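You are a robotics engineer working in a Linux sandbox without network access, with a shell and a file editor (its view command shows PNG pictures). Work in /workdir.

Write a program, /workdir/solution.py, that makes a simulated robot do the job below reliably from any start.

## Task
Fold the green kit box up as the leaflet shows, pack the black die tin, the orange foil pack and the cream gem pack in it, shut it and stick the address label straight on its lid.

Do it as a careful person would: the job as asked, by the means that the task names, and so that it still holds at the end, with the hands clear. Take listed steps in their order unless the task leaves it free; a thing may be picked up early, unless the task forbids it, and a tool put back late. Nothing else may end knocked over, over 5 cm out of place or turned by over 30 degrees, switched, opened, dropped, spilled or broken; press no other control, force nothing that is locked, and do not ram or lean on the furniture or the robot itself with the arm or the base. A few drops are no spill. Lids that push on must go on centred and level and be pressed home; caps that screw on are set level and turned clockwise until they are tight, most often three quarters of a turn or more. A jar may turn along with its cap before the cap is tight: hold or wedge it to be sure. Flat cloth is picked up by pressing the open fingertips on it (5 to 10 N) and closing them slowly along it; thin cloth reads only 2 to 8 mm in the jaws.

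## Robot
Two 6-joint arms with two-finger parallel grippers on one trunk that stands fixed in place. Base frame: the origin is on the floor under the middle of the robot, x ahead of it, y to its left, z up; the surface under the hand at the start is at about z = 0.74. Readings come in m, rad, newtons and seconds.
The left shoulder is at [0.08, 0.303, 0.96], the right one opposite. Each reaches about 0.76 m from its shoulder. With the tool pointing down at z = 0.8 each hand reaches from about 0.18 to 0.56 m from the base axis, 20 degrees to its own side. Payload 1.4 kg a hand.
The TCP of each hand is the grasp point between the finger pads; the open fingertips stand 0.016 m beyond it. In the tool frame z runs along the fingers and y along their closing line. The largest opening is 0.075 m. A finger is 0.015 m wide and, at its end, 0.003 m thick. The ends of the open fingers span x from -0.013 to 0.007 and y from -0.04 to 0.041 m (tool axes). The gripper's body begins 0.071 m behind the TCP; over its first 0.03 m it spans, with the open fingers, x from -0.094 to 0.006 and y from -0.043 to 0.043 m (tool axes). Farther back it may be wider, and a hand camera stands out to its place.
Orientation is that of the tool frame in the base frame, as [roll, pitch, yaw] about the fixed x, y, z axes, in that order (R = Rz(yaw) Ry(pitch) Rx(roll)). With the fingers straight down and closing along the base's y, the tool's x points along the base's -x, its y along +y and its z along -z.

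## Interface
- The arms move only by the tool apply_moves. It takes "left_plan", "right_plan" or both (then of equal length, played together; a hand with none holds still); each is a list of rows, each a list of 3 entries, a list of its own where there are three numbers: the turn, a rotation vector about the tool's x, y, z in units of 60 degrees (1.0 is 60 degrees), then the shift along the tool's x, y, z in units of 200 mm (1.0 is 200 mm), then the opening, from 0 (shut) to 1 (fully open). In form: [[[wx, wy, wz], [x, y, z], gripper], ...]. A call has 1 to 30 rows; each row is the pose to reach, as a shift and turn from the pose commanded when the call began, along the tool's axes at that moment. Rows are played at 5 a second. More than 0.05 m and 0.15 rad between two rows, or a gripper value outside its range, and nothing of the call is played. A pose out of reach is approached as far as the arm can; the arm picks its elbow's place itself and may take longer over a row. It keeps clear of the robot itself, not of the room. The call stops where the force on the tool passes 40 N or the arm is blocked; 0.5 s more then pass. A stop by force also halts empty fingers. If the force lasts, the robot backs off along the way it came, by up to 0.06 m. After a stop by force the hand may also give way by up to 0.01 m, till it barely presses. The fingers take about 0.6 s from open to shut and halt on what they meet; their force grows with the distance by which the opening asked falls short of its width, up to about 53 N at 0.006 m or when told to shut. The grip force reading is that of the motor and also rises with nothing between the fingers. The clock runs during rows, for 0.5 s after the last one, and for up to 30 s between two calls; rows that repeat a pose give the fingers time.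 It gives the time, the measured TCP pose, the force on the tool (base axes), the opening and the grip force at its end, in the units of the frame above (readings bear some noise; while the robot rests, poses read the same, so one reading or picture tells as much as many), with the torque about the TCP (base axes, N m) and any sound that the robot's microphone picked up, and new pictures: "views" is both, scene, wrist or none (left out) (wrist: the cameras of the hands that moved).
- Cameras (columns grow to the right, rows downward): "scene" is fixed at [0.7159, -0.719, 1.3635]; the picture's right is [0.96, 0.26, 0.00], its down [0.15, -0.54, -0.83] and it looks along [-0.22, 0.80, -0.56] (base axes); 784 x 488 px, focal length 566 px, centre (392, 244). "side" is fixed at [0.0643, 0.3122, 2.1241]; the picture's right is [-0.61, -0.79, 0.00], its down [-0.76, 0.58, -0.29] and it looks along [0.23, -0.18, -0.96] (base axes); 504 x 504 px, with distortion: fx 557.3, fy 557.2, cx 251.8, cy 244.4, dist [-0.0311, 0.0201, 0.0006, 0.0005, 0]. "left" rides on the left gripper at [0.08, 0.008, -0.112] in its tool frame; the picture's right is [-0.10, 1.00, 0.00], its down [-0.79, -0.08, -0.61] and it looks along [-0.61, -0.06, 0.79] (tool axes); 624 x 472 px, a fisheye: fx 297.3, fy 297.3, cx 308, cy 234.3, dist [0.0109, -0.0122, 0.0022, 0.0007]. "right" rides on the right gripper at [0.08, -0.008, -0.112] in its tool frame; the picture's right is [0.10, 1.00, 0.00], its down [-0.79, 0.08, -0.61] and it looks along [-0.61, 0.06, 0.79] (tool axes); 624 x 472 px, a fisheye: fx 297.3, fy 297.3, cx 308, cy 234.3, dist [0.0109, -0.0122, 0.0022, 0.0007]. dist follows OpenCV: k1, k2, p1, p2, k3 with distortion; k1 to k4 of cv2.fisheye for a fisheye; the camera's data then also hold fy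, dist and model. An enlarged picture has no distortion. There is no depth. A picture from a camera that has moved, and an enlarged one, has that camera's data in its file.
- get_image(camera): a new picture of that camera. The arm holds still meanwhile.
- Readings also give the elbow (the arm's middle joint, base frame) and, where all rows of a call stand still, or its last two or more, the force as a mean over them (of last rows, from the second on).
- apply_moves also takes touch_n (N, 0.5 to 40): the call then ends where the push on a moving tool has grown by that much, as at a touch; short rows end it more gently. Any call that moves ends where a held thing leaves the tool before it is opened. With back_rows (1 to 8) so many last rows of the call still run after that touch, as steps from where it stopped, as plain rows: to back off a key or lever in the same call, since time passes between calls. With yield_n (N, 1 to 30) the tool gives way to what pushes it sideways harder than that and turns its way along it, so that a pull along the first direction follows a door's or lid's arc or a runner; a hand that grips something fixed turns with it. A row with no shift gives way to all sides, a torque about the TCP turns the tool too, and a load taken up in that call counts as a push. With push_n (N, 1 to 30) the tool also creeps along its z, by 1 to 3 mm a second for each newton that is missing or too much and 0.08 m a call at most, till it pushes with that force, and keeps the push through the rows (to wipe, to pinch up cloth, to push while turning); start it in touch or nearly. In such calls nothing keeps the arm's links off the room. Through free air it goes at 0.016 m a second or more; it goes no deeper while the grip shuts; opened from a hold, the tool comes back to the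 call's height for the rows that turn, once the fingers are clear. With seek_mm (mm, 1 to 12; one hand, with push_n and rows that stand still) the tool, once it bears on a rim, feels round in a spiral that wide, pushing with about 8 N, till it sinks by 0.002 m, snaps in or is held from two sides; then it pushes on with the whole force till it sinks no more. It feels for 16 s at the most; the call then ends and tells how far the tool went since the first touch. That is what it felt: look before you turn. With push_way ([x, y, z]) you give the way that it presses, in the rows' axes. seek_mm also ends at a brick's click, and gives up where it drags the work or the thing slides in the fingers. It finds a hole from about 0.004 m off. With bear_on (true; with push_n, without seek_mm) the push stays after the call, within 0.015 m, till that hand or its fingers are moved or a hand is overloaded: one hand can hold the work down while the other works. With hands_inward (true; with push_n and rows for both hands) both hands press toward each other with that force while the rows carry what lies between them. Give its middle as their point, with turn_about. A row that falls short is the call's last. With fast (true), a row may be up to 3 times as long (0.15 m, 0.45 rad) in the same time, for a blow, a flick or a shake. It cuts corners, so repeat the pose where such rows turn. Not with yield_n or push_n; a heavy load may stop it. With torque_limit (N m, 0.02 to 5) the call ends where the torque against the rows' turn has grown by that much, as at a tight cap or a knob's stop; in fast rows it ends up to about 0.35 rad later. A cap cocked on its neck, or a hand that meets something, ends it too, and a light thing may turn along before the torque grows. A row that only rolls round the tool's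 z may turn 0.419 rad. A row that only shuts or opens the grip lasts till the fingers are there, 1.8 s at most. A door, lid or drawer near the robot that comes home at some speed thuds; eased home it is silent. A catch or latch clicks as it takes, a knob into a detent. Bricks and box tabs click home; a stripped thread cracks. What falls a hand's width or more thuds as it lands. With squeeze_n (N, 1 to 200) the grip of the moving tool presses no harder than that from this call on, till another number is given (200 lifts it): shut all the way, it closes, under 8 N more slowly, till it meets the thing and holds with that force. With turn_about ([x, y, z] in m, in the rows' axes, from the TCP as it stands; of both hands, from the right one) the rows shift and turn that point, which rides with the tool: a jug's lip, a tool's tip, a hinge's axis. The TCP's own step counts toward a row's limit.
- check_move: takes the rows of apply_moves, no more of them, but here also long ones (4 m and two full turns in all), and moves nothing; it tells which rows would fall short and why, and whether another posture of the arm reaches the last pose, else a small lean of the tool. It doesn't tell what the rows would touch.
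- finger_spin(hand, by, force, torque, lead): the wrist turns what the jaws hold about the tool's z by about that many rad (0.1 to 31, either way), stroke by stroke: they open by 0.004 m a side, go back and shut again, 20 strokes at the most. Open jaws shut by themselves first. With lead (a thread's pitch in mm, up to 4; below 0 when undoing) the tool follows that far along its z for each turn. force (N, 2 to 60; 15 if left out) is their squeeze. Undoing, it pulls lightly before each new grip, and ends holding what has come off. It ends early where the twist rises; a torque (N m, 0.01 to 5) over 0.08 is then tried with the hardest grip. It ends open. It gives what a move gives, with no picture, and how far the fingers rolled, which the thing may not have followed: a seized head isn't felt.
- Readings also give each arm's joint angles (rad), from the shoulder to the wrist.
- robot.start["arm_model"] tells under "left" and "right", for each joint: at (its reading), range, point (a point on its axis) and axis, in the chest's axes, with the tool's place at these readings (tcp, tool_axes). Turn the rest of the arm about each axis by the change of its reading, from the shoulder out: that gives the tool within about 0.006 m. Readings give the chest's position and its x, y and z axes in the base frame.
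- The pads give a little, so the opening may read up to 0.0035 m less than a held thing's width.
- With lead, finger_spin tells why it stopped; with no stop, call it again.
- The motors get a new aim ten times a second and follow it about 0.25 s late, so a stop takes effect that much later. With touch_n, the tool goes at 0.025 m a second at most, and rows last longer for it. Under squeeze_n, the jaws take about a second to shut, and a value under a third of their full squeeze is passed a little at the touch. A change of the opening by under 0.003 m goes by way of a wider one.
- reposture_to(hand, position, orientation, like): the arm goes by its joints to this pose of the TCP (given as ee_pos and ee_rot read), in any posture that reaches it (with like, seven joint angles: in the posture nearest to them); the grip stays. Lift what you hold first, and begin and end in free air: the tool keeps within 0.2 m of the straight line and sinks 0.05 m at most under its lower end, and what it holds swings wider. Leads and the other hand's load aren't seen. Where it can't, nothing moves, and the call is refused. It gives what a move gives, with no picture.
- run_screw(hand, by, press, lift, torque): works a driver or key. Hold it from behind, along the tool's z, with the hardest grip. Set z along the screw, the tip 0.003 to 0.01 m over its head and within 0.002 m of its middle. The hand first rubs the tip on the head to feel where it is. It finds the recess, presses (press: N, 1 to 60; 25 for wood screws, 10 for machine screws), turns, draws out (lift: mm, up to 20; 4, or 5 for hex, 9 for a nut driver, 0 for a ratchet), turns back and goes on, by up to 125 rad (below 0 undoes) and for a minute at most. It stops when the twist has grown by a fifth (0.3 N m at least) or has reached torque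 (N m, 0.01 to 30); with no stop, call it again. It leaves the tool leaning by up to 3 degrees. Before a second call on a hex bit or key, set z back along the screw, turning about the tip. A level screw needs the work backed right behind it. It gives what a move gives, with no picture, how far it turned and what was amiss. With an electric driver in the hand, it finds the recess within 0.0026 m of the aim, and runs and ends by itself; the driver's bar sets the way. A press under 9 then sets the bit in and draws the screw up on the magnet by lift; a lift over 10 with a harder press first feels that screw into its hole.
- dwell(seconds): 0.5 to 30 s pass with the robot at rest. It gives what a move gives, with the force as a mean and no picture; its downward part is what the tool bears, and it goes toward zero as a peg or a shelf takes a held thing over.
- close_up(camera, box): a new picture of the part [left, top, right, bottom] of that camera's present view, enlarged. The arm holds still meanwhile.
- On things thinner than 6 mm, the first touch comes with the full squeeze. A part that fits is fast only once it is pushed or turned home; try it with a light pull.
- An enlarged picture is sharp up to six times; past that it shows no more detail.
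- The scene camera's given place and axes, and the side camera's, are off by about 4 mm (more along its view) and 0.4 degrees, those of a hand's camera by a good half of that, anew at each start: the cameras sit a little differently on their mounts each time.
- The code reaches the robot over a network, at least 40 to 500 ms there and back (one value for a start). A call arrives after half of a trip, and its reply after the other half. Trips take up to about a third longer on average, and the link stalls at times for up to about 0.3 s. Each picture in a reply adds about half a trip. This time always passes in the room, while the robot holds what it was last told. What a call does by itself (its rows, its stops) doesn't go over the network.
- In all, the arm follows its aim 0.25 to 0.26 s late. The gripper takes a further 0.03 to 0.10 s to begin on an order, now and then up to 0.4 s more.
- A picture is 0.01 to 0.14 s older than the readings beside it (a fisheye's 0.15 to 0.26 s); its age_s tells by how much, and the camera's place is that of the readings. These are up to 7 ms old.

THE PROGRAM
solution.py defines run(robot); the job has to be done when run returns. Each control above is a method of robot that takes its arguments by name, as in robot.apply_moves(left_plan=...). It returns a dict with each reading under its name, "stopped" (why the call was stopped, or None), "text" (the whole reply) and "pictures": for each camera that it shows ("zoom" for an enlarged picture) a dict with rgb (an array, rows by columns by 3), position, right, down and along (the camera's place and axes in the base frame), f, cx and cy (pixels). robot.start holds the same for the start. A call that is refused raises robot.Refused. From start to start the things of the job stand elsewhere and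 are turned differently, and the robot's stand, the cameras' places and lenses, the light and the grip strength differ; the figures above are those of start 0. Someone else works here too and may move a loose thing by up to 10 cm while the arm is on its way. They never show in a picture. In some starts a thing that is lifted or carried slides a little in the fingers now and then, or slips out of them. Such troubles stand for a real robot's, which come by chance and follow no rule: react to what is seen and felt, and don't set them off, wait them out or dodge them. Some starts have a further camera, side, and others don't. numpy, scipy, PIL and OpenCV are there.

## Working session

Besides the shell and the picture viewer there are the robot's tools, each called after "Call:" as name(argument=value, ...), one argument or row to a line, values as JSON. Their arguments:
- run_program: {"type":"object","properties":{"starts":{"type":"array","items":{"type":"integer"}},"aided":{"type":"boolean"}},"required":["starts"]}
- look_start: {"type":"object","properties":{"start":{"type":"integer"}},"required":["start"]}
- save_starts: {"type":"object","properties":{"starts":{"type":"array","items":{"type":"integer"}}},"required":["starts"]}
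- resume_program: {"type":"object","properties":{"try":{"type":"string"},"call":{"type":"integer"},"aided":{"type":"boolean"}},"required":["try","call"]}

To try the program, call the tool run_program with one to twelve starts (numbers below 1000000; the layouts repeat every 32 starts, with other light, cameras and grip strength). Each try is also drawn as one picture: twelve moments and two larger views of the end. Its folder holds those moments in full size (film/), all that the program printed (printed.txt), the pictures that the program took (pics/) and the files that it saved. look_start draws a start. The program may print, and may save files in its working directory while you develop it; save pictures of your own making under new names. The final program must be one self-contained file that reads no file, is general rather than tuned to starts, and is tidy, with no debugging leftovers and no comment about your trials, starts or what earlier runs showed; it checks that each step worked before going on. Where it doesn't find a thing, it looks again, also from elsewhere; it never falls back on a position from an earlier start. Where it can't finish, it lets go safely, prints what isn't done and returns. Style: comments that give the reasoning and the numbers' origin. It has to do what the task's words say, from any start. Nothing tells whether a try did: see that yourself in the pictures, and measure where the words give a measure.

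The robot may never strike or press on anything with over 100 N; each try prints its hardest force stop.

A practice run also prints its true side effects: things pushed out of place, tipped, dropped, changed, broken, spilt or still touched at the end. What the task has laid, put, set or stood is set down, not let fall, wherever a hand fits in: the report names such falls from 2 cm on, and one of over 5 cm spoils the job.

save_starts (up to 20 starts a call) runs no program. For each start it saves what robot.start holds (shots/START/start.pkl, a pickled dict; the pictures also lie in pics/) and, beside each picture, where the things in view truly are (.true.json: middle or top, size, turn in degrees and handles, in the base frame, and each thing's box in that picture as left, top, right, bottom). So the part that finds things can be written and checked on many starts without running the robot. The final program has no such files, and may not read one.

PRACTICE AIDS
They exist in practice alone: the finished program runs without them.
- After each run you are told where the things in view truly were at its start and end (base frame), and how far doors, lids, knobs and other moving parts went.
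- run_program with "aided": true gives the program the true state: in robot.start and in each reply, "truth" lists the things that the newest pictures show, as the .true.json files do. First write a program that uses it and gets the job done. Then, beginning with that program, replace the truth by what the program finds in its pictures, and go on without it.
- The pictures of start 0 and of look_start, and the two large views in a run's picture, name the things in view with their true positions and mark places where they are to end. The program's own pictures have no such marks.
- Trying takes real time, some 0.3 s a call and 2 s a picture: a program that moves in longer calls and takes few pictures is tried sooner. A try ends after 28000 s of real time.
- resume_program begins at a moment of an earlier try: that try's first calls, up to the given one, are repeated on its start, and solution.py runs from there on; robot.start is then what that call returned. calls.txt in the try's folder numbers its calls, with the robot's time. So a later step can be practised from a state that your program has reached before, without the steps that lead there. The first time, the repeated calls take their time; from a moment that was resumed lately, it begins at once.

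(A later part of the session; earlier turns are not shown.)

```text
truly, parts that move: green kit box right inner wall turns from 90 (shut) to 0 (open) degrees: 0 at the start, 0 to 139.3 on the way, 90.6 at the end; green kit box right wall top turns from 90 (shut) to 0 (open) degrees: 0 at the start, -1.3 to 89.6 on the way, 88.8 at the end; green kit box right back ear turns from 90 (shut) to 0 (open) degrees: 0 at the start, 0 to 156.4 on the way, 89.5 at the end; green kit box right outer wall turns from 90 (shut) to 0 (open) degrees: 0 at the start, -0.1 to 90.4 on the way, 89.6 at the end; green kit box right lid wing turns from 90 (shut) to 0 (open) degrees: 0 at the start, 0 to 157.9 on the way, 90.1 at the end; green kit box left front ear turns from 90 (shut) to 0 (open) degrees: -0 at the start, -38.2 to 163.4 on the way, 89.5 at the end; green kit box right front ear turns from 90 (shut) to 0 (open) degrees: -0 at the start, -38.2 to 165.8 on the way, 89.5 at the end; green kit box front wall turns from 90 (shut) to 0 (open) degrees: 0 at the start, 0 to 149.5 on the way, 90.3 at the end

start 41: the program ran to its end; ended at 760 s after 519 calls; force stops 0; side effects: none; picture: runs/098_start41/film.png
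truly, at the start (base frame, m): green kit box middle [0.337, 0.019, 0.741], turned -55.0 degrees; black die tin middle [0.322, 0.524, 0.757], turned 5.0 degrees; green kit box inside top [0.34, 0.021, 0.743], turned -55.0 degrees; orange foil pack middle [0.325, 0.429, 0.758], turned 2.0 degrees; cream gem pack middle [0.328, 0.339, 0.757], turned -2.0 degrees; address label middle [0.374, -0.312, 0.815], turned -90.0 degrees; green kit box front wall middle [0.258, -0.036, 0.741], turned to 0.0 degrees (shut 90.0, open 0.0); green kit box left front ear middle [0.189, 0.066, 0.741], turned to -0.0 degrees (shut 90.0, open 0.0); green kit box left outer wall middle [0.261, 0.128, 0.741], turned to -0.0 degrees (shut 90.0, open 0.0); green kit box right front ear middle [0.329, -0.136, 0.741], turned to -0.0 degrees (shut 90.0, open 0.0); green kit box left inner wall middle [0.218, 0.19, 0.741], turned to 0.0 degrees (shut 90.0, open 0.0); green kit box left back ear middle [0.345, 0.173, 0.741], turned to 0.0 degrees (shut 90.0, open 0.0); green kit box left wall top middle [0.24, 0.159, 0.741], turned to 0.0 degrees (shut 90.0, open 0.0); green kit box back wall middle [0.416, 0.073, 0.741], turned to -0.0 degrees (shut 90.0, open 0.0); green kit box right outer wall middle [0.413, -0.091, 0.741], turned to 0.0 degrees (shut 90.0, open 0.0); green kit box left lid wing middle [0.43, 0.22, 0.741], turned to 0.0 degrees (shut 90.0, open 0.0)
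truly, at the end (base frame, m): green kit box middle [0.425, 0.012, 0.741], turned -90.0 degrees; black die tin middle [0.402, -0.015, 0.751], turned -88.0 degrees; orange foil pack middle [0.464, -0.007, 0.752], turned -91.0 degrees; cream gem pack middle [0.413, 0.066, 0.751], turned 180.0 degrees; address label middle [0.433, 0.013, 0.81], turned 0.0 degrees; green kit box right wall top middle [0.426, -0.084, 0.811], turned to 89.7 degrees (shut 90.0, open 0.0); green kit box left wall top middle [0.425, 0.107, 0.811], turned to 83.2 degrees (shut 90.0, open 0.0); green kit box left front ear middle [0.391, 0.107, 0.775], turned to 89.6 degrees (shut 90.0, open 0.0); green kit box right outer wall middle [0.426, -0.087, 0.776], turned to 89.6 degrees (shut 90.0, open 0.0); green kit box left outer wall middle [0.425, 0.11, 0.776], turned to 89.6 degrees (shut 90.0, open 0.0); green kit box right front ear middle [0.392, -0.084, 0.775], turned to 89.5 degrees (shut 90.0, open 0.0); label feeder middle [0.411, -0.312, 0.777], turned -90.0 degrees; green kit box left inner wall middle [0.425, 0.103, 0.777], turned to 96.2 degrees (shut 90.0, open 0.0); green kit box right inner wall middle [0.426, -0.08, 0.777], turned to 89.7 degrees (shut 90.0, open 0.0); green kit box right lid wing middle [0.435, -0.076, 0.782], turned to 89.2 degrees (shut 90.0, open 0.0); green kit box left lid wing middle [0.434, 0.099, 0.782], turned to 90.2 degrees (shut 90.0, open 0.0)
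truly, parts that move: green kit box front wall turns from 90 (shut) to 0 (open) degrees: 0 at the start, 0 to 148.2 on the way, 90.2 at the end; green kit box left front ear turns from 90 (shut) to 0 (open) degrees: -0 at the start, -32.5 to 165.3 on the way, 89.6 at the end; green kit box left outer wall turns from 90 (shut) to 0 (open) degrees: -0 at the start, -0.1 to 90.4 on the way, 89.6 at the end; green kit box right front ear turns from 90 (shut) to 0 (open) degrees: -0 at the start, -32.5 to 165.1 on the way, 89.5 at the end; green kit box left inner wall turns from 90 (shut) to 0 (open) degrees: 0 at the start, 0 to 136.7 on the way, 96.2 at the end; green kit box left back ear turns from 90 (shut) to 0 (open) degrees: 0 at the start, 0 to 151.9 on the way, 89.5 at the end; green kit box left wall top turns from 90 (shut) to 0 (open) degrees: 0 at the start, -1 to 83.8 on the way, 83.2 at the end; green kit box back wall turns from 90 (shut) to 0 (open) degrees: -0 at the start, -0.1 to 90 on the way, 84.3 at the end

start 42: the program ran to its end; ended at 854 s after 515 calls; force stops 0; side effects: none; picture: runs/098_start42/film.png
truly, at the start (base frame, m): green kit box middle [0.326, 0.125, 0.741], turned -107.0 degrees; black die tin middle [0.295, 0.526, 0.757], turned 65.0 degrees; green kit box inside top [0.33, 0.124, 0.743], turned -107.0 degrees; orange foil pack middle [0.379, 0.48, 0.758], turned 61.0 degrees; cream gem pack middle [0.458, 0.437, 0.757], turned 58.0 degrees; address label middle [0.45, -0.319, 0.815], turned -74.0 degrees; green kit box right outer wall middle [0.287, -0.002, 0.741], turned to 0.0 degrees (shut 90.0, open 0.0); green kit box right wall top middle [0.276, -0.038, 0.741], turned to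 0.0 degrees (shut 90.0, open 0.0); green kit box right front ear middle [0.199, 0.036, 0.741], turned to -0.0 degrees (shut 90.0, open 0.0); green kit box right inner wall middle [0.265, -0.074, 0.741], turned to 0.0 degrees (shut 90.0, open 0.0); green kit box right back ear middle [0.38, -0.02, 0.741], turned to 0.0 degrees (shut 90.0, open 0.0); green kit box front wall middle [0.234, 0.154, 0.741], turned to 0.0 degrees (shut 90.0, open 0.0); green kit box back wall middle [0.418, 0.097, 0.741], turned to -0.0 degrees (shut 90.0, open 0.0); green kit box left inner wall middle [0.387, 0.324, 0.741], turned to 0.0 degrees (shut 90.0, open 0.0); kit goods board middle [0.379, 0.48, 0.744], turned 61.0 degrees; green kit box left front ear middle [0.272, 0.27, 0.741], turned to -0.0 degrees (shut 90.0, open 0.0)
truly, at the end (base frame, m): green kit box middle [0.388, 0.005, 0.741], turned -90.0 degrees; black die tin middle [0.368, -0.019, 0.751], turned -89.0 degrees; orange foil pack middle [0.425, -0.01, 0.752], turned -89.0 degrees; cream gem pack middle [0.374, 0.06, 0.751], turned 1.0 degrees; address label middle [0.397, 0.007, 0.81], turned 0.0 degrees; green kit box right wall top middle [0.389, -0.09, 0.811], turned to 89.2 degrees (shut 90.0, open 0.0); green kit box left wall top middle [0.388, 0.101, 0.811], turned to 88.0 degrees (shut 90.0, open 0.0); green kit box right front ear middle [0.355, -0.09, 0.775], turned to 89.5 degrees (shut 90.0, open 0.0); green kit box right outer wall middle [0.389, -0.093, 0.776], turned to 89.6 degrees (shut 90.0, open 0.0); green kit box left outer wall middle [0.388, 0.104, 0.776], turned to 89.6 degrees (shut 90.0, open 0.0); green kit box left front ear middle [0.354, 0.1, 0.775], turned to 89.5 degrees (shut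 90.0, open 0.0); green kit box right inner wall middle [0.389, -0.086, 0.777], turned to 90.2 degrees (shut 90.0, open 0.0); green kit box right lid wing middle [0.398, -0.082, 0.782], turned to 89.2 degrees (shut 90.0, open 0.0); green kit box left inner wall middle [0.388, 0.097, 0.777], turned to 91.4 degrees (shut 90.0, open 0.0); green kit box left lid wing middle [0.397, 0.093, 0.782], turned to 89.5 degrees (shut 90.0, open 0.0); green kit box right back ear middle [0.426, -0.09, 0.777], turned to 89.5 degrees (shut 90.0, open 0.0)
truly, parts that move: green kit box right outer wall turns from 90 (shut) to 0 (open) degrees: 0 at the start, -0.1 to 90.4 on the way, 89.6 at the end; green kit box right wall top turns from 90 (shut) to 0 (open) degrees: 0 at the start, -1.4 to 90.1 on the way, 89.2 at the end; green kit box right front ear turns from 90 (shut) to 0 (open) degrees: -0 at the start, -27.9 to 163.1 on the way, 89.5 at the end; green kit box right inner wall turns from 90 (shut) to 0 (open) degrees: 0 at the start, -0.1 to 139.3 on the way, 90.2 at the end; green kit box right back ear turns from 90 (shut) to 0 (open) degrees: 0 at the start, 0 to 148.6 on the way, 89.5 at the end; green kit box front wall turns from 90 (shut) to 0 (open) degrees: 0 at the start, 0 to 147 on the way, 90 at the end; green kit box back wall turns from 90 (shut) to 0 (open) degrees: -0 at the start, -0.1 to 88.6 on the way, 84.3 at the end; green kit box left inner wall turns from 90 (shut) to 0 (open) degrees: 0 at the start, 0 to 137.1 on the way, 91.4 at the end

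start 15: the program ran to its end; ended at 862 s after 499 calls; force stops 0; side effects: none; picture: runs/098_start15/film.png
truly, at the start (base frame, m): green kit box middle [0.469, -0.025, 0.741], turned -128.0 degrees; black die tin middle [0.413, 0.359, 0.757], turned 106.0 degrees; green kit box inside top [0.472, -0.027, 0.743], turned -128.0 degrees; orange foil pack middle [0.505, 0.379, 0.758], turned 103.0 degrees; cream gem pack middle [0.593, 0.399, 0.757], turned 99.0 degrees; address label middle [0.494, -0.371, 0.815], turned -112.0 degrees; label feeder middle [0.529, -0.386, 0.777], turned -112.0 degrees; green kit box right inner wall middle [0.341, -0.189, 0.741], turned to 0.0 degrees (shut 90.0, open 0.0); green kit box right wall top middle [0.364, -0.16, 0.741], turned to 0.0 degrees (shut 90.0, open 0.0); green kit box right back ear middle [0.468, -0.18, 0.741], turned to 0.0 degrees (shut 90.0, open 0.0); kit goods board middle [0.505, 0.379, 0.744], turned 103.0 degrees; green kit box right outer wall middle [0.387, -0.13, 0.741], turned to 0.0 degrees (shut 90.0, open 0.0); green kit box right lid wing middle [0.55, -0.231, 0.741], turned to 0.0 degrees (shut 90.0, open 0.0); green kit box right front ear middle [0.319, -0.064, 0.741], turned to -0.0 degrees (shut 90.0, open 0.0)
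truly, at the end (base frame, m): green kit box middle [0.426, 0.006, 0.741], turned -90.0 degrees; black die tin middle [0.405, -0.019, 0.751], turned -90.0 degrees; green kit box inside top [0.43, 0.006, 0.743], turned -90.0 degrees; orange foil pack middle [0.464, -0.016, 0.752], turned -90.0 degrees; cream gem pack middle [0.413, 0.059, 0.751], turned 0.0 degrees; address label middle [0.434, 0.007, 0.81], turned 0.0 degrees; green kit box left wall top middle [0.426, 0.101, 0.811], turned to 87.8 degrees (shut 90.0, open 0.0); green kit box right wall top middle [0.426, -0.09, 0.811], turned to 88.1 degrees (shut 90.0, open 0.0); green kit box left outer wall middle [0.426, 0.104, 0.776], turned to 89.6 degrees (shut 90.0, open 0.0); green kit box left front ear middle [0.393, 0.101, 0.774], turned to 89.6 degrees (shut 90.0, open 0.0); green kit box right outer wall middle [0.426, -0.093, 0.776], turned to 89.6 degrees (shut 90.0, open 0.0); green kit box right front ear middle [0.393, -0.09, 0.774], turned to 89.6 degrees (shut 90.0, open 0.0); green kit box left inner wall middle [0.426, 0.097, 0.777], turned to 91.6 degrees (shut 90.0, open 0.0); green kit box left lid wing middle [0.435, 0.093, 0.782], turned to 89.3 degrees (shut 90.0, open 0.0); green kit box right inner wall middle [0.426, -0.086, 0.777], turned to 91.3 degrees (shut 90.0, open 0.0); green kit box right lid wing middle [0.435, -0.082, 0.782], turned to 89.2 degrees (shut 90.0, open 0.0)
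truly, parts that move: green kit box right inner wall turns from 90 (shut) to 0 (open) degrees: 0 at the start, 0 to 140.2 on the way, 91.3 at the end; green kit box right wall top turns from 90 (shut) to 0 (open) degrees: 0 at the start, -1 to 89.8 on the way, 88.1 at the end; green kit box right back ear turns from 90 (shut) to 0 (open) degrees: 0 at the start, 0 to 149.1 on the way, 89.5 at the end; green kit box right outer wall turns from 90 (shut) to 0 (open) degrees: 0 at the start, -0.1 to 90.4 on the way, 89.6 at the end; green kit box right lid wing turns from 90 (shut) to 0 (open) degrees: 0 at the start, 0 to 154.2 on the way, 89.2 at the end; green kit box right front ear turns from 90 (shut) to 0 (open) degrees: -0 at the start, -52.7 to 162 on the way, 89.6 at the end; green kit box left front ear turns from 90 (shut) to 0 (open) degrees: -0 at the start, -52.7 to 165.5 on the way, 89.6 at the end; green kit box front wall turns from 90 (shut) to 0 (open) degrees: 0 at the start, 0 to 153.4 on the way, 90.9 at the end

start 16: the program ran to its end; ended at 699 s after 480 calls; force stops 0; side effects: none; picture: runs/098_start16/film.png
truly, at the start (base frame, m): green kit box middle [0.45, 0.116, 0.741], turned 163.0 degrees; black die tin middle [0.313, 0.606, 0.757], turned 56.0 degrees; green kit box inside top [0.448, 0.112, 0.743], turned 163.0 degrees; orange foil pack middle [0.388, 0.548, 0.758], turned 53.0 degrees; cream gem pack middle [0.46, 0.493, 0.757], turned 49.0 degrees; address label middle [0.34, -0.242, 0.815], turned -125.0 degrees; green kit box right lid wing middle [0.287, -0.035, 0.741], turned to 0.0 degrees (shut 90.0, open 0.0); green kit box right back ear middle [0.305, 0.06, 0.741], turned to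 0.0 degrees (shut 90.0, open 0.0); green kit box lid middle [0.395, -0.067, 0.741], turned to 0.0 degrees (shut 90.0, open 0.0); green kit box back wall middle [0.422, 0.024, 0.741], turned to -0.0 degrees (shut 90.0, open 0.0); green kit box right front ear middle [0.359, 0.242, 0.741], turned to -0.0 degrees (shut 90.0, open 0.0); green kit box right outer wall middle [0.322, 0.154, 0.741], turned to 0.0 degrees (shut 90.0, open 0.0); green kit box right wall top middle [0.286, 0.165, 0.741], turned to 0.0 degrees (shut 90.0, open 0.0); green kit box tuck flap middle [0.369, -0.153, 0.741], turned to -0.0 degrees (shut 90.0, open 0.0); green kit box right inner wall middle [0.25, 0.175, 0.741], turned to 0.0 degrees (shut 90.0, open 0.0); kit goods board middle [0.388, 0.548, 0.744], turned 53.0 degrees
truly, at the end (base frame, m): green kit box middle [0.404, 0.027, 0.741], turned -88.0 degrees; black die tin middle [0.388, 0.012, 0.751], turned -87.0 degrees; green kit box inside top [0.408, 0.028, 0.743], turned -88.0 degrees; orange foil pack middle [0.443, 0.008, 0.752], turned -88.0 degrees; cream gem pack middle [0.391, 0.081, 0.759], turned -177.0 degrees; address label middle [0.34, -0.242, 0.815], turned -125.0 degrees; green kit box left wall top middle [0.401, 0.123, 0.811], turned to 89.9 degrees (shut 90.0, open 0.0); green kit box left inner wall middle [0.401, 0.119, 0.777], turned to 89.6 degrees (shut 90.0, open 0.0); green kit box left front ear middle [0.366, 0.121, 0.775], turned to 89.5 degrees (shut 90.0, open 0.0); label feeder middle [0.371, -0.263, 0.777], turned -125.0 degrees; green kit box left outer wall middle [0.401, 0.126, 0.776], turned to 89.6 degrees (shut 90.0, open 0.0); green kit box lid middle [0.48, 0.03, 0.87], turned to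 -1.5 degrees (shut 90.0, open 0.0); green kit box left lid wing middle [0.476, 0.143, 0.87], turned to 0.4 degrees (shut 90.0, open 0.0); green kit box left back ear middle [0.438, 0.124, 0.777], turned to 89.5 degrees (shut 90.0, open 0.0); green kit box front wall middle [0.342, 0.025, 0.776], turned to 89.2 degrees (shut 90.0, open 0.0); green kit box back wall middle [0.469, 0.03, 0.776], turned to 84.4 degrees (shut 90.0, open 0.0)
truly, parts that move: green kit box right lid wing turns from 90 (shut) to 0 (open) degrees: 0 at the start, 0 to 0.6 on the way, 0.5 at the end; green kit box right back ear turns from 90 (shut) to 0 (open) degrees: 0 at the start, 0 to 154.2 on the way, 89.5 at the end; green kit box lid turns from 90 (shut) to 0 (open) degrees: 0 at the start, -6 to 0.1 on the way, -1.5 at the end; green kit box back wall turns from 90 (shut) to 0 (open) degrees: -0 at the start, -0.2 to 86.1 on the way, 84.4 at the end; green kit box right front ear turns from 90 (shut) to 0 (open) degrees: -0 at the start, -27.9 to 164.6 on the way, 89.5 at the end; green kit box right outer wall turns from 90 (shut) to 0 (open) degrees: 0 at the start, -0.1 to 90.4 on the way, 89.6 at the end; green kit box right wall top turns from 90 (shut) to 0 (open) degrees: 0 at the start, -1.5 to 90.8 on the way, 90.5 at the end; green kit box tuck flap turns from 90 (shut) to 0 (open) degrees: -0 at the start, -0.4 to -0 on the way, -0.4 at the end

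start 11: the program ran to its end; ended at 770 s after 526 calls; force stops 0; side effects: none; picture: runs/098_start11/film.png
truly, at the start (base frame, m): green kit box middle [0.393, -0.132, 0.741], turned 40.0 degrees; black die tin middle [0.473, 0.474, 0.757], turned -36.0 degrees; green kit box inside top [0.39, -0.129, 0.743], turned 40.0 degrees; orange foil pack middle [0.412, 0.401, 0.758], turned -40.0 degrees; cream gem pack middle [0.354, 0.332, 0.757], turned -44.0 degrees; address label middle [0.385, -0.381, 0.815], turned -106.0 degrees; green kit box left back ear middle [0.238, -0.14, 0.741], turned to 0.0 degrees (shut 90.0, open 0.0); green kit box back wall middle [0.33, -0.059, 0.741], turned to -0.0 degrees (shut 90.0, open 0.0); green kit box left lid wing middle [0.183, -0.06, 0.741], turned to 0.0 degrees (shut 90.0, open 0.0); green kit box lid middle [0.269, 0.013, 0.741], turned to -0.0 degrees (shut 90.0, open 0.0); green kit box left outer wall middle [0.291, -0.219, 0.741], turned to 0.0 degrees (shut 90.0, open 0.0); green kit box right lid wing middle [0.355, 0.086, 0.741], turned to 0.0 degrees (shut 90.0, open 0.0); green kit box left wall top middle [0.263, -0.243, 0.741], turned to 0.0 degrees (shut 90.0, open 0.0); green kit box tuck flap middle [0.21, 0.082, 0.741], turned to -0.0 degrees (shut 90.0, open 0.0); green kit box left inner wall middle [0.234, -0.267, 0.741], turned to 0.0 degrees (shut 90.0, open 0.0); green kit box right back ear middle [0.424, 0.019, 0.741], turned to 0.0 degrees (shut 90.0, open 0.0)
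truly, at the end (base frame, m): green kit box middle [0.401, -0.011, 0.741], turned -89.0 degrees; black die tin middle [0.378, -0.034, 0.751], turned -89.0 degrees; green kit box inside top [0.405, -0.011, 0.743], turned -89.0 degrees; orange foil pack middle [0.44, -0.027, 0.752], turned -89.0 degrees; cream gem pack middle [0.388, 0.044, 0.751], turned -179.0 degrees; address label middle [0.408, -0.01, 0.81], turned 0.0 degrees; green kit box left wall top middle [0.4, 0.084, 0.811], turned to 89.2 degrees (shut 90.0, open 0.0); green kit box right wall top middle [0.402, -0.106, 0.811], turned to 89.7 degrees (shut 90.0, open 0.0); green kit box left outer wall middle [0.4, 0.087, 0.776], turned to 89.6 degrees (shut 90.0, open 0.0); green kit box left front ear middle [0.367, 0.084, 0.774], turned to 89.6 degrees (shut 90.0, open 0.0); green kit box right front ear middle [0.369, -0.107, 0.774], turned to 89.6 degrees (shut 90.0, open 0.0); green kit box right outer wall middle [0.402, -0.11, 0.776], turned to 89.6 degrees (shut 90.0, open 0.0); green kit box left inner wall middle [0.401, 0.08, 0.777], turned to 90.2 degrees (shut 90.0, open 0.0); green kit box left lid wing middle [0.409, 0.076, 0.782], turned to 89.2 degrees (shut 90.0, open 0.0); green kit box right inner wall middle [0.402, -0.103, 0.777], turned to 89.7 degrees (shut 90.0, open 0.0); green kit box right lid wing middle [0.411, -0.098, 0.782], turned to 90.3 degrees (shut 90.0, open 0.0)
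truly, parts that move: green kit box left back ear turns from 90 (shut) to 0 (open) degrees: 0 at the start, 0 to 154.3 on the way, 90.4 at the end; green kit box back wall turns from 90 (shut) to 0 (open) degrees: -0 at the start, -0.1 to 89.5 on the way, 84.4 at the end; green kit box left lid wing turns from 90 (shut) to 0 (open) degrees: 0 at the start, 0 to 154.7 on the way, 89.2 at the end; green kit box lid turns from 90 (shut) to 0 (open) degrees: -0 at the start, -6.4 to 97.8 on the way, 97.8 at the end; green kit box left outer wall turns from 90 (shut) to 0 (open) degrees: 0 at the start, -0.1 to 90.4 on the way, 89.6 at the end; green kit box right lid wing turns from 90 (shut) to 0 (open) degrees: 0 at the start, 0 to 158.6 on the way, 90.3 at the end; green kit box left wall top turns from 90 (shut) to 0 (open) degrees: 0 at the start, -1.4 to 90 on the way, 89.2 at the end; green kit box tuck flap turns from 90 (shut) to 0 (open) degrees: -0 at the start, -0.3 to 115.9 on the way, 81.2 at the end

start 12: the program ran to its end; ended at 724 s after 418 calls; force stops 0; side effects: none; picture: runs/098_start12/film.png
truly, at the start (base frame, m): green kit box middle [0.442, 0.122, 0.741], turned -112.0 degrees; black die tin middle [0.517, 0.478, 0.757], turned -61.0 degrees; green kit box inside top [0.446, 0.12, 0.743], turned -112.0 degrees; orange foil pack middle [0.431, 0.437, 0.758], turned -65.0 degrees; cream gem pack middle [0.349, 0.399, 0.757], turned -68.0 degrees; address label middle [0.452, -0.346, 0.815], turned -87.0 degrees; label feeder middle [0.49, -0.345, 0.777], turned -87.0 degrees; kit goods board middle [0.431, 0.437, 0.744], turned -65.0 degrees; green kit box right inner wall middle [0.363, -0.071, 0.741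], turned to 0.0 degrees (shut 90.0, open 0.0); green kit box right wall top middle [0.377, -0.036, 0.741], turned to 0.0 degrees (shut 90.0, open 0.0); green kit box left front ear middle [0.401, 0.271, 0.741], turned to -0.0 degrees (shut 90.0, open 0.0); green kit box right outer wall middle [0.391, -0.001, 0.741], turned to 0.0 degrees (shut 90.0, open 0.0); green kit box right back ear middle [0.483, -0.028, 0.741], turned to 0.0 degrees (shut 90.0, open 0.0)
truly, at the end (base frame, m): green kit box middle [0.399, 0.021, 0.741], turned -88.0 degrees; black die tin middle [0.377, 0.005, 0.751], turned 91.0 degrees; green kit box inside top [0.403, 0.021, 0.743], turned -88.0 degrees; orange foil pack middle [0.435, 0.008, 0.752], turned 92.0 degrees; cream gem pack middle [0.384, 0.076, 0.759], turned -178.0 degrees; address label middle [0.452, -0.346, 0.815], turned -87.0 degrees; green kit box left wall top middle [0.396, 0.116, 0.811], turned to 87.9 degrees (shut 90.0, open 0.0); green kit box left inner wall middle [0.396, 0.113, 0.777], turned to 91.5 degrees (shut 90.0, open 0.0); green kit box lid middle [0.474, 0.024, 0.87], turned to -1.6 degrees (shut 90.0, open 0.0); green kit box left lid wing middle [0.471, 0.136, 0.87], turned to 0.2 degrees (shut 90.0, open 0.0); green kit box left front ear middle [0.362, 0.115, 0.775], turned to 89.5 degrees (shut 90.0, open 0.0); green kit box left outer wall middle [0.396, 0.12, 0.776], turned to 89.6 degrees (shut 90.0, open 0.0); green kit box left back ear middle [0.433, 0.118, 0.777], turned to 89.5 degrees (shut 90.0, open 0.0); green kit box front wall middle [0.337, 0.019, 0.776], turned to 89.7 degrees (shut 90.0, open 0.0); green kit box back wall middle [0.463, 0.023, 0.776], turned to 84.4 degrees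 (shut 90.0, open 0.0); green kit box tuck flap middle [0.486, 0.024, 0.96], turned to -0.3 degrees (shut 90.0, open 0.0)
truly, parts that move: green kit box right inner wall turns from 90 (shut) to 0 (open) degrees: 0 at the start, 0 to 139.9 on the way, 89.1 at the end; green kit box right wall top turns from 90 (shut) to 0 (open) degrees: 0 at the start, -1.2 to 91.1 on the way, 90.3 at the end; green kit box left front ear turns from 90 (shut) to 0 (open) degrees: -0 at the start, -46.7 to 163.3 on the way, 89.5 at the end; green kit box right outer wall turns from 90 (shut) to 0 (open) degrees: 0 at the start, -0.1 to 90.4 on the way, 89.6 at the end; green kit box right back ear turns from 90 (shut) to 0 (open) degrees: 0 at the start, 0 to 152.9 on the way, 89.5 at the end; green kit box front wall turns from 90 (shut) to 0 (open) degrees: 0 at the start, 0 to 151.6 on the way, 89.7 at the end; green kit box left outer wall turns from 90 (shut) to 0 (open) degrees: 0 at the start, -0.1 to 90.4 on the way, 89.6 at the end; green kit box right front ear turns from 90 (shut) to 0 (open) degrees: -0 at the start, -46.7 to 162.6 on the way, 89.5 at the end

start 14: the program ran to its end; ended at 766 s after 496 calls; force stops 1, the hardest at 40 N; side effects: none; picture: runs/098_start14/film.png
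truly, at the start (base frame, m): green kit box middle [0.446, 0.078, 0.741], turned -173.0 degrees; black die tin middle [0.284, 0.405, 0.757], turned 84.0 degrees; green kit box inside top [0.446, 0.074, 0.743], turned -173.0 degrees; orange foil pack middle [0.378, 0.389, 0.758], turned 80.0 degrees; cream gem pack middle [0.467, 0.374, 0.757], turned 77.0 degrees; address label middle [0.439, -0.326, 0.815], turned -68.0 degrees; green kit box right back ear middle [0.336, -0.032, 0.741], turned to 0.0 degrees (shut 90.0, open 0.0); green kit box right inner wall middle [0.239, 0.051, 0.741], turned to 0.0 degrees (shut 90.0, open 0.0); green kit box right wall top middle [0.276, 0.056, 0.741], turned to 0.0 degrees (shut 90.0, open 0.0); green kit box right outer wall middle [0.314, 0.061, 0.741], turned to 0.0 degrees (shut 90.0, open 0.0); green kit box right lid wing middle [0.358, -0.126, 0.741], turned to 0.0 degrees (shut 90.0, open 0.0); green kit box right front ear middle [0.312, 0.156, 0.741], turned to -0.0 degrees (shut 90.0, open 0.0); green kit box back wall middle [0.458, -0.018, 0.741], turned to -0.0 degrees (shut 90.0, open 0.0); green kit box lid middle [0.47, -0.111, 0.741], turned to 0.0 degrees (shut 90.0, open 0.0); kit goods board middle [0.378, 0.389, 0.744], turned 80.0 degrees; green kit box front wall middle [0.434, 0.173, 0.741], turned to 0.0 degrees (shut 90.0, open 0.0)
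truly, at the end (base frame, m): green kit box middle [0.378, 0.003, 0.741], turned -91.0 degrees; black die tin middle [0.353, -0.018, 0.751], turned -91.0 degrees; green kit box inside top [0.382, 0.003, 0.743], turned -91.0 degrees; orange foil pack middle [0.414, -0.016, 0.752], turned -91.0 degrees; cream gem pack middle [0.367, 0.057, 0.751], turned 0.0 degrees; address label middle [0.387, 0.003, 0.81], turned -2.0 degrees; green kit box left wall top middle [0.38, 0.098, 0.811], turned to 89.5 degrees (shut 90.0, open 0.0); green kit box right wall top middle [0.376, -0.092, 0.811], turned to 88.9 degrees (shut 90.0, open 0.0); green kit box left outer wall middle [0.38, 0.101, 0.776], turned to 89.6 degrees (shut 90.0, open 0.0); green kit box left front ear middle [0.346, 0.099, 0.775], turned to 89.5 degrees (shut 90.0, open 0.0); green kit box left inner wall middle [0.38, 0.094, 0.777], turned to 89.9 degrees (shut 90.0, open 0.0); green kit box right front ear middle [0.342, -0.092, 0.775], turned to 89.5 degrees (shut 90.0, open 0.0); green kit box right outer wall middle [0.376, -0.096, 0.776], turned to 89.6 degrees (shut 90.0, open 0.0); green kit box left lid wing middle [0.388, 0.09, 0.782], turned to 89.2 degrees (shut 90.0, open 0.0); green kit box right inner wall middle [0.376, -0.089, 0.777], turned to 90.5 degrees (shut 90.0, open 0.0); green kit box right lid wing middle [0.385, -0.085, 0.782], turned to 89.3 degrees (shut 90.0, open 0.0)
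truly, parts that move: green kit box right back ear turns from 90 (shut) to 0 (open) degrees: 0 at the start, 0 to 150.1 on the way, 89.5 at the end; green kit box right inner wall turns from 90 (shut) to 0 (open) degrees: 0 at the start, -0.1 to 137.6 on the way, 90.5 at the end; green kit box right wall top turns from 90 (shut) to 0 (open) degrees: 0 at the start, -1.1 to 89.9 on the way, 88.9 at the end; green kit box right outer wall turns from 90 (shut) to 0 (open) degrees: 0 at the start, -0.1 to 90.4 on the way, 89.6 at the end; green kit box right lid wing turns from 90 (shut) to 0 (open) degrees: 0 at the start, 0 to 156.9 on the way, 89.3 at the end; green kit box right front ear turns from 90 (shut) to 0 (open) degrees: -0 at the start, -27.8 to 165.3 on the way, 89.5 at the end; green kit box back wall turns from 90 (shut) to 0 (open) degrees: -0 at the start, -0.1 to 89.2 on the way, 84.4 at the end; green kit box lid turns from 90 (shut) to 0 (open) degrees: 0 at the start, -6.5 to 97.8 on the way, 97.8 at the end

start 17: the program ran to its end; ended at 683 s after 455 calls; force stops 0; side effects: none; picture: runs/098_start17/film.png
truly, at the start (base frame, m): green kit box middle [0.374, 0.056, 0.741], turned -97.0 degrees; black die tin middle [0.473, 0.554, 0.757], turned -5.0 degrees; green kit box inside top [0.378, 0.055, 0.743], turned -97.0 degrees; orange foil pack middle [0.459, 0.46, 0.758], turned -8.0 degrees; cream gem pack middle [0.445, 0.371, 0.757], turned -12.0 degrees; address label middle [0.386, -0.33, 0.815], turned -73.0 degrees; green kit box right front ear middle [0.265, -0.054, 0.741], turned to -0.0 degrees (shut 90.0, open 0.0); green kit box front wall middle [0.279, 0.068, 0.741], turned to 0.0 degrees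 (shut 90.0, open 0.0); green kit box right outer wall middle [0.357, -0.076, 0.741], turned to 0.0 degrees (shut 90.0, open 0.0); green kit box right wall top middle [0.352, -0.114, 0.741], turned to 0.0 degrees (shut 90.0, open 0.0); green kit box right inner wall middle [0.348, -0.151, 0.741], turned to 0.0 degrees (shut 90.0, open 0.0); green kit box left front ear middle [0.296, 0.189, 0.741], turned to -0.0 degrees (shut 90.0, open 0.0); green kit box right back ear middle [0.453, -0.078, 0.741], turned to 0.0 degrees (shut 90.0, open 0.0); green kit box back wall middle [0.47, 0.043, 0.741], turned to -0.0 degrees (shut 90.0, open 0.0); green kit box left outer wall middle [0.391, 0.188, 0.741], turned to 0.0 degrees (shut 90.0, open 0.0); green kit box left wall top middle [0.396, 0.225, 0.741], turned to 0.0 degrees (shut 90.0, open 0.0)
truly, at the end (base frame, m): green kit box middle [0.38, 0.0, 0.741], turned -91.0 degrees; black die tin middle [0.358, -0.024, 0.751], turned -91.0 degrees; orange foil pack middle [0.417, -0.021, 0.752], turned -92.0 degrees; cream gem pack middle [0.367, 0.053, 0.751], turned 180.0 degrees; address label middle [0.387, 0.002, 0.81], turned -2.0 degrees; green kit box right wall top middle [0.378, -0.096, 0.811], turned to 90.0 degrees (shut 90.0, open 0.0); green kit box left wall top middle [0.382, 0.095, 0.811], turned to 89.9 degrees (shut 90.0, open 0.0); green kit box right front ear middle [0.344, -0.095, 0.774], turned to 89.6 degrees (shut 90.0, open 0.0); green kit box right outer wall middle [0.378, -0.099, 0.776], turned to 89.6 degrees (shut 90.0, open 0.0); green kit box left front ear middle [0.348, 0.095, 0.774], turned to 89.6 degrees (shut 90.0, open 0.0); green kit box left outer wall middle [0.382, 0.098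, 0.776], turned to 89.6 degrees (shut 90.0, open 0.0); green kit box right inner wall middle [0.378, -0.092, 0.777], turned to 89.4 degrees (shut 90.0, open 0.0); green kit box right lid wing middle [0.387, -0.088, 0.782], turned to 89.2 degrees (shut 90.0, open 0.0); green kit box left inner wall middle [0.382, 0.091, 0.777], turned to 89.5 degrees (shut 90.0, open 0.0); green kit box left lid wing middle [0.391, 0.087, 0.782], turned to 89.2 degrees (shut 90.0, open 0.0); green kit box right back ear middle [0.415, -0.096, 0.777], turned to 89.5 degrees (shut 90.0, open 0.0)
truly, parts that move: green kit box right front ear turns from 90 (shut) to 0 (open) degrees: -0 at the start, -34.5 to 167.8 on the way, 89.6 at the end; green kit box front wall turns from 90 (shut) to 0 (open) degrees: 0 at the start, 0 to 148.6 on the way, 90.5 at the end; green kit box right outer wall turns from 90 (shut) to 0 (open) degrees: 0 at the start, -0.2 to 90.4 on the way, 89.6 at the end; green kit box right wall top turns from 90 (shut) to 0 (open) degrees: 0 at the start, 0 to 90.8 on the way, 90 at the end; green kit box right inner wall turns from 90 (shut) to 0 (open) degrees: 0 at the start, 0 to 137.6 on the way, 89.4 at the end; green kit box left front ear turns from 90 (shut) to 0 (open) degrees: -0 at the start, -34.5 to 168.3 on the way, 89.6 at the end; green kit box right back ear turns from 90 (shut) to 0 (open) degrees: 0 at the start, 0 to 150.3 on the way, 89.5 at the end; green kit box back wall turns from 90 (shut) to 0 (open) degrees: -0 at the start, -0.1 to 89.4 on the way, 84.4 at the end

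start 19: the program ran to its end; ended at 791 s after 472 calls; force stops 0; side effects: none; picture: runs/098_start19/film.png
truly, at the start (base frame, m): green kit box middle [0.403, -0.083, 0.741], turned -126.0 degrees; black die tin middle [0.357, 0.341, 0.757], turned 88.0 degrees; green kit box inside top [0.406, -0.086, 0.743], turned -126.0 degrees; orange foil pack middle [0.451, 0.332, 0.758], turned 85.0 degrees; cream gem pack middle [0.541, 0.323, 0.757], turned 81.0 degrees; address label middle [0.406, -0.434, 0.815], turned -101.0 degrees; green kit box front wall middle [0.326, -0.027, 0.741], turned to 0.0 degrees (shut 90.0, open 0.0); green kit box right front ear middle [0.255, -0.127, 0.741], turned to -0.0 degrees (shut 90.0, open 0.0); green kit box right outer wall middle [0.325, -0.191, 0.741], turned to 0.0 degrees (shut 90.0, open 0.0); green kit box right wall top middle [0.303, -0.222, 0.741], turned to 0.0 degrees (shut 90.0, open 0.0); green kit box back wall middle [0.481, -0.14, 0.741], turned to -0.0 degrees (shut 90.0, open 0.0); green kit box right inner wall middle [0.281, -0.252, 0.741], turned to 0.0 degrees (shut 90.0, open 0.0); green kit box right back ear middle [0.408, -0.238, 0.741], turned to 0.0 degrees (shut 90.0, open 0.0); green kit box left front ear middle [0.398, 0.071, 0.741], turned to -0.0 degrees (shut 90.0, open 0.0); green kit box left outer wall middle [0.481, 0.025, 0.741], turned to 0.0 degrees (shut 90.0, open 0.0); green kit box left wall top middle [0.503, 0.055, 0.741], turned to 0.0 degrees (shut 90.0, open 0.0)
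truly, at the end (base frame, m): green kit box middle [0.388, -0.01, 0.741], turned -89.0 degrees; black die tin middle [0.366, -0.035, 0.751], turned -87.0 degrees; green kit box inside top [0.392, -0.01, 0.743], turned -89.0 degrees; orange foil pack middle [0.426, -0.023, 0.752], turned -88.0 degrees; cream gem pack middle [0.374, 0.045, 0.751], turned 1.0 degrees; address label middle [0.397, -0.009, 0.81], turned 1.0 degrees; green kit box right wall top middle [0.39, -0.105, 0.811], turned to 90.4 degrees (shut 90.0, open 0.0); green kit box left wall top middle [0.386, 0.085, 0.811], turned to 89.9 degrees (shut 90.0, open 0.0); green kit box right front ear middle [0.357, -0.106, 0.775], turned to 89.5 degrees (shut 90.0, open 0.0); green kit box right outer wall middle [0.391, -0.109, 0.776], turned to 89.6 degrees (shut 90.0, open 0.0); green kit box left outer wall middle [0.386, 0.088, 0.776], turned to 89.6 degrees (shut 90.0, open 0.0); green kit box left front ear middle [0.353, 0.084, 0.775], turned to 89.6 degrees (shut 90.0, open 0.0); green kit box right inner wall middle [0.39, -0.102, 0.776], turned to 89.0 degrees (shut 90.0, open 0.0); green kit box left inner wall middle [0.386, 0.081, 0.777], turned to 89.5 degrees (shut 90.0, open 0.0); green kit box right lid wing middle [0.399, -0.096, 0.782], turned to 92.8 degrees (shut 90.0, open 0.0); green kit box left lid wing middle [0.395, 0.077, 0.782], turned to 89.2 degrees (shut 90.0, open 0.0)
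truly, parts that move: green kit box front wall turns from 90 (shut) to 0 (open) degrees: 0 at the start, 0 to 152.8 on the way, 90.4 at the end; green kit box right front ear turns from 90 (shut) to 0 (open) degrees: -0 at the start, -50.9 to 166.6 on the way, 89.5 at the end; green kit box right outer wall turns from 90 (shut) to 0 (open) degrees: 0 at the start, -0.1 to 90.4 on the way, 89.6 at the end; green kit box right wall top turns from 90 (shut) to 0 (open) degrees: 0 at the start, -1.1 to 91.4 on the way, 90.4 at the end; green kit box back wall turns from 90 (shut) to 0 (open) degrees: -0 at the start, -0.5 to 89.1 on the way, 84.4 at the end; green kit box right inner wall turns from 90 (shut) to 0 (open) degrees: 0 at the start, 0 to 139.7 on the way, 89 at the end; green kit box right back ear turns from 90 (shut) to 0 (open) degrees: 0 at the start, 0 to 152.6 on the way, 89.5 at the end; green kit box left front ear turns from 90 (shut) to 0 (open) degrees: -0 at the start, -50.9 to 166.7 on the way, 89.6 at the end
```

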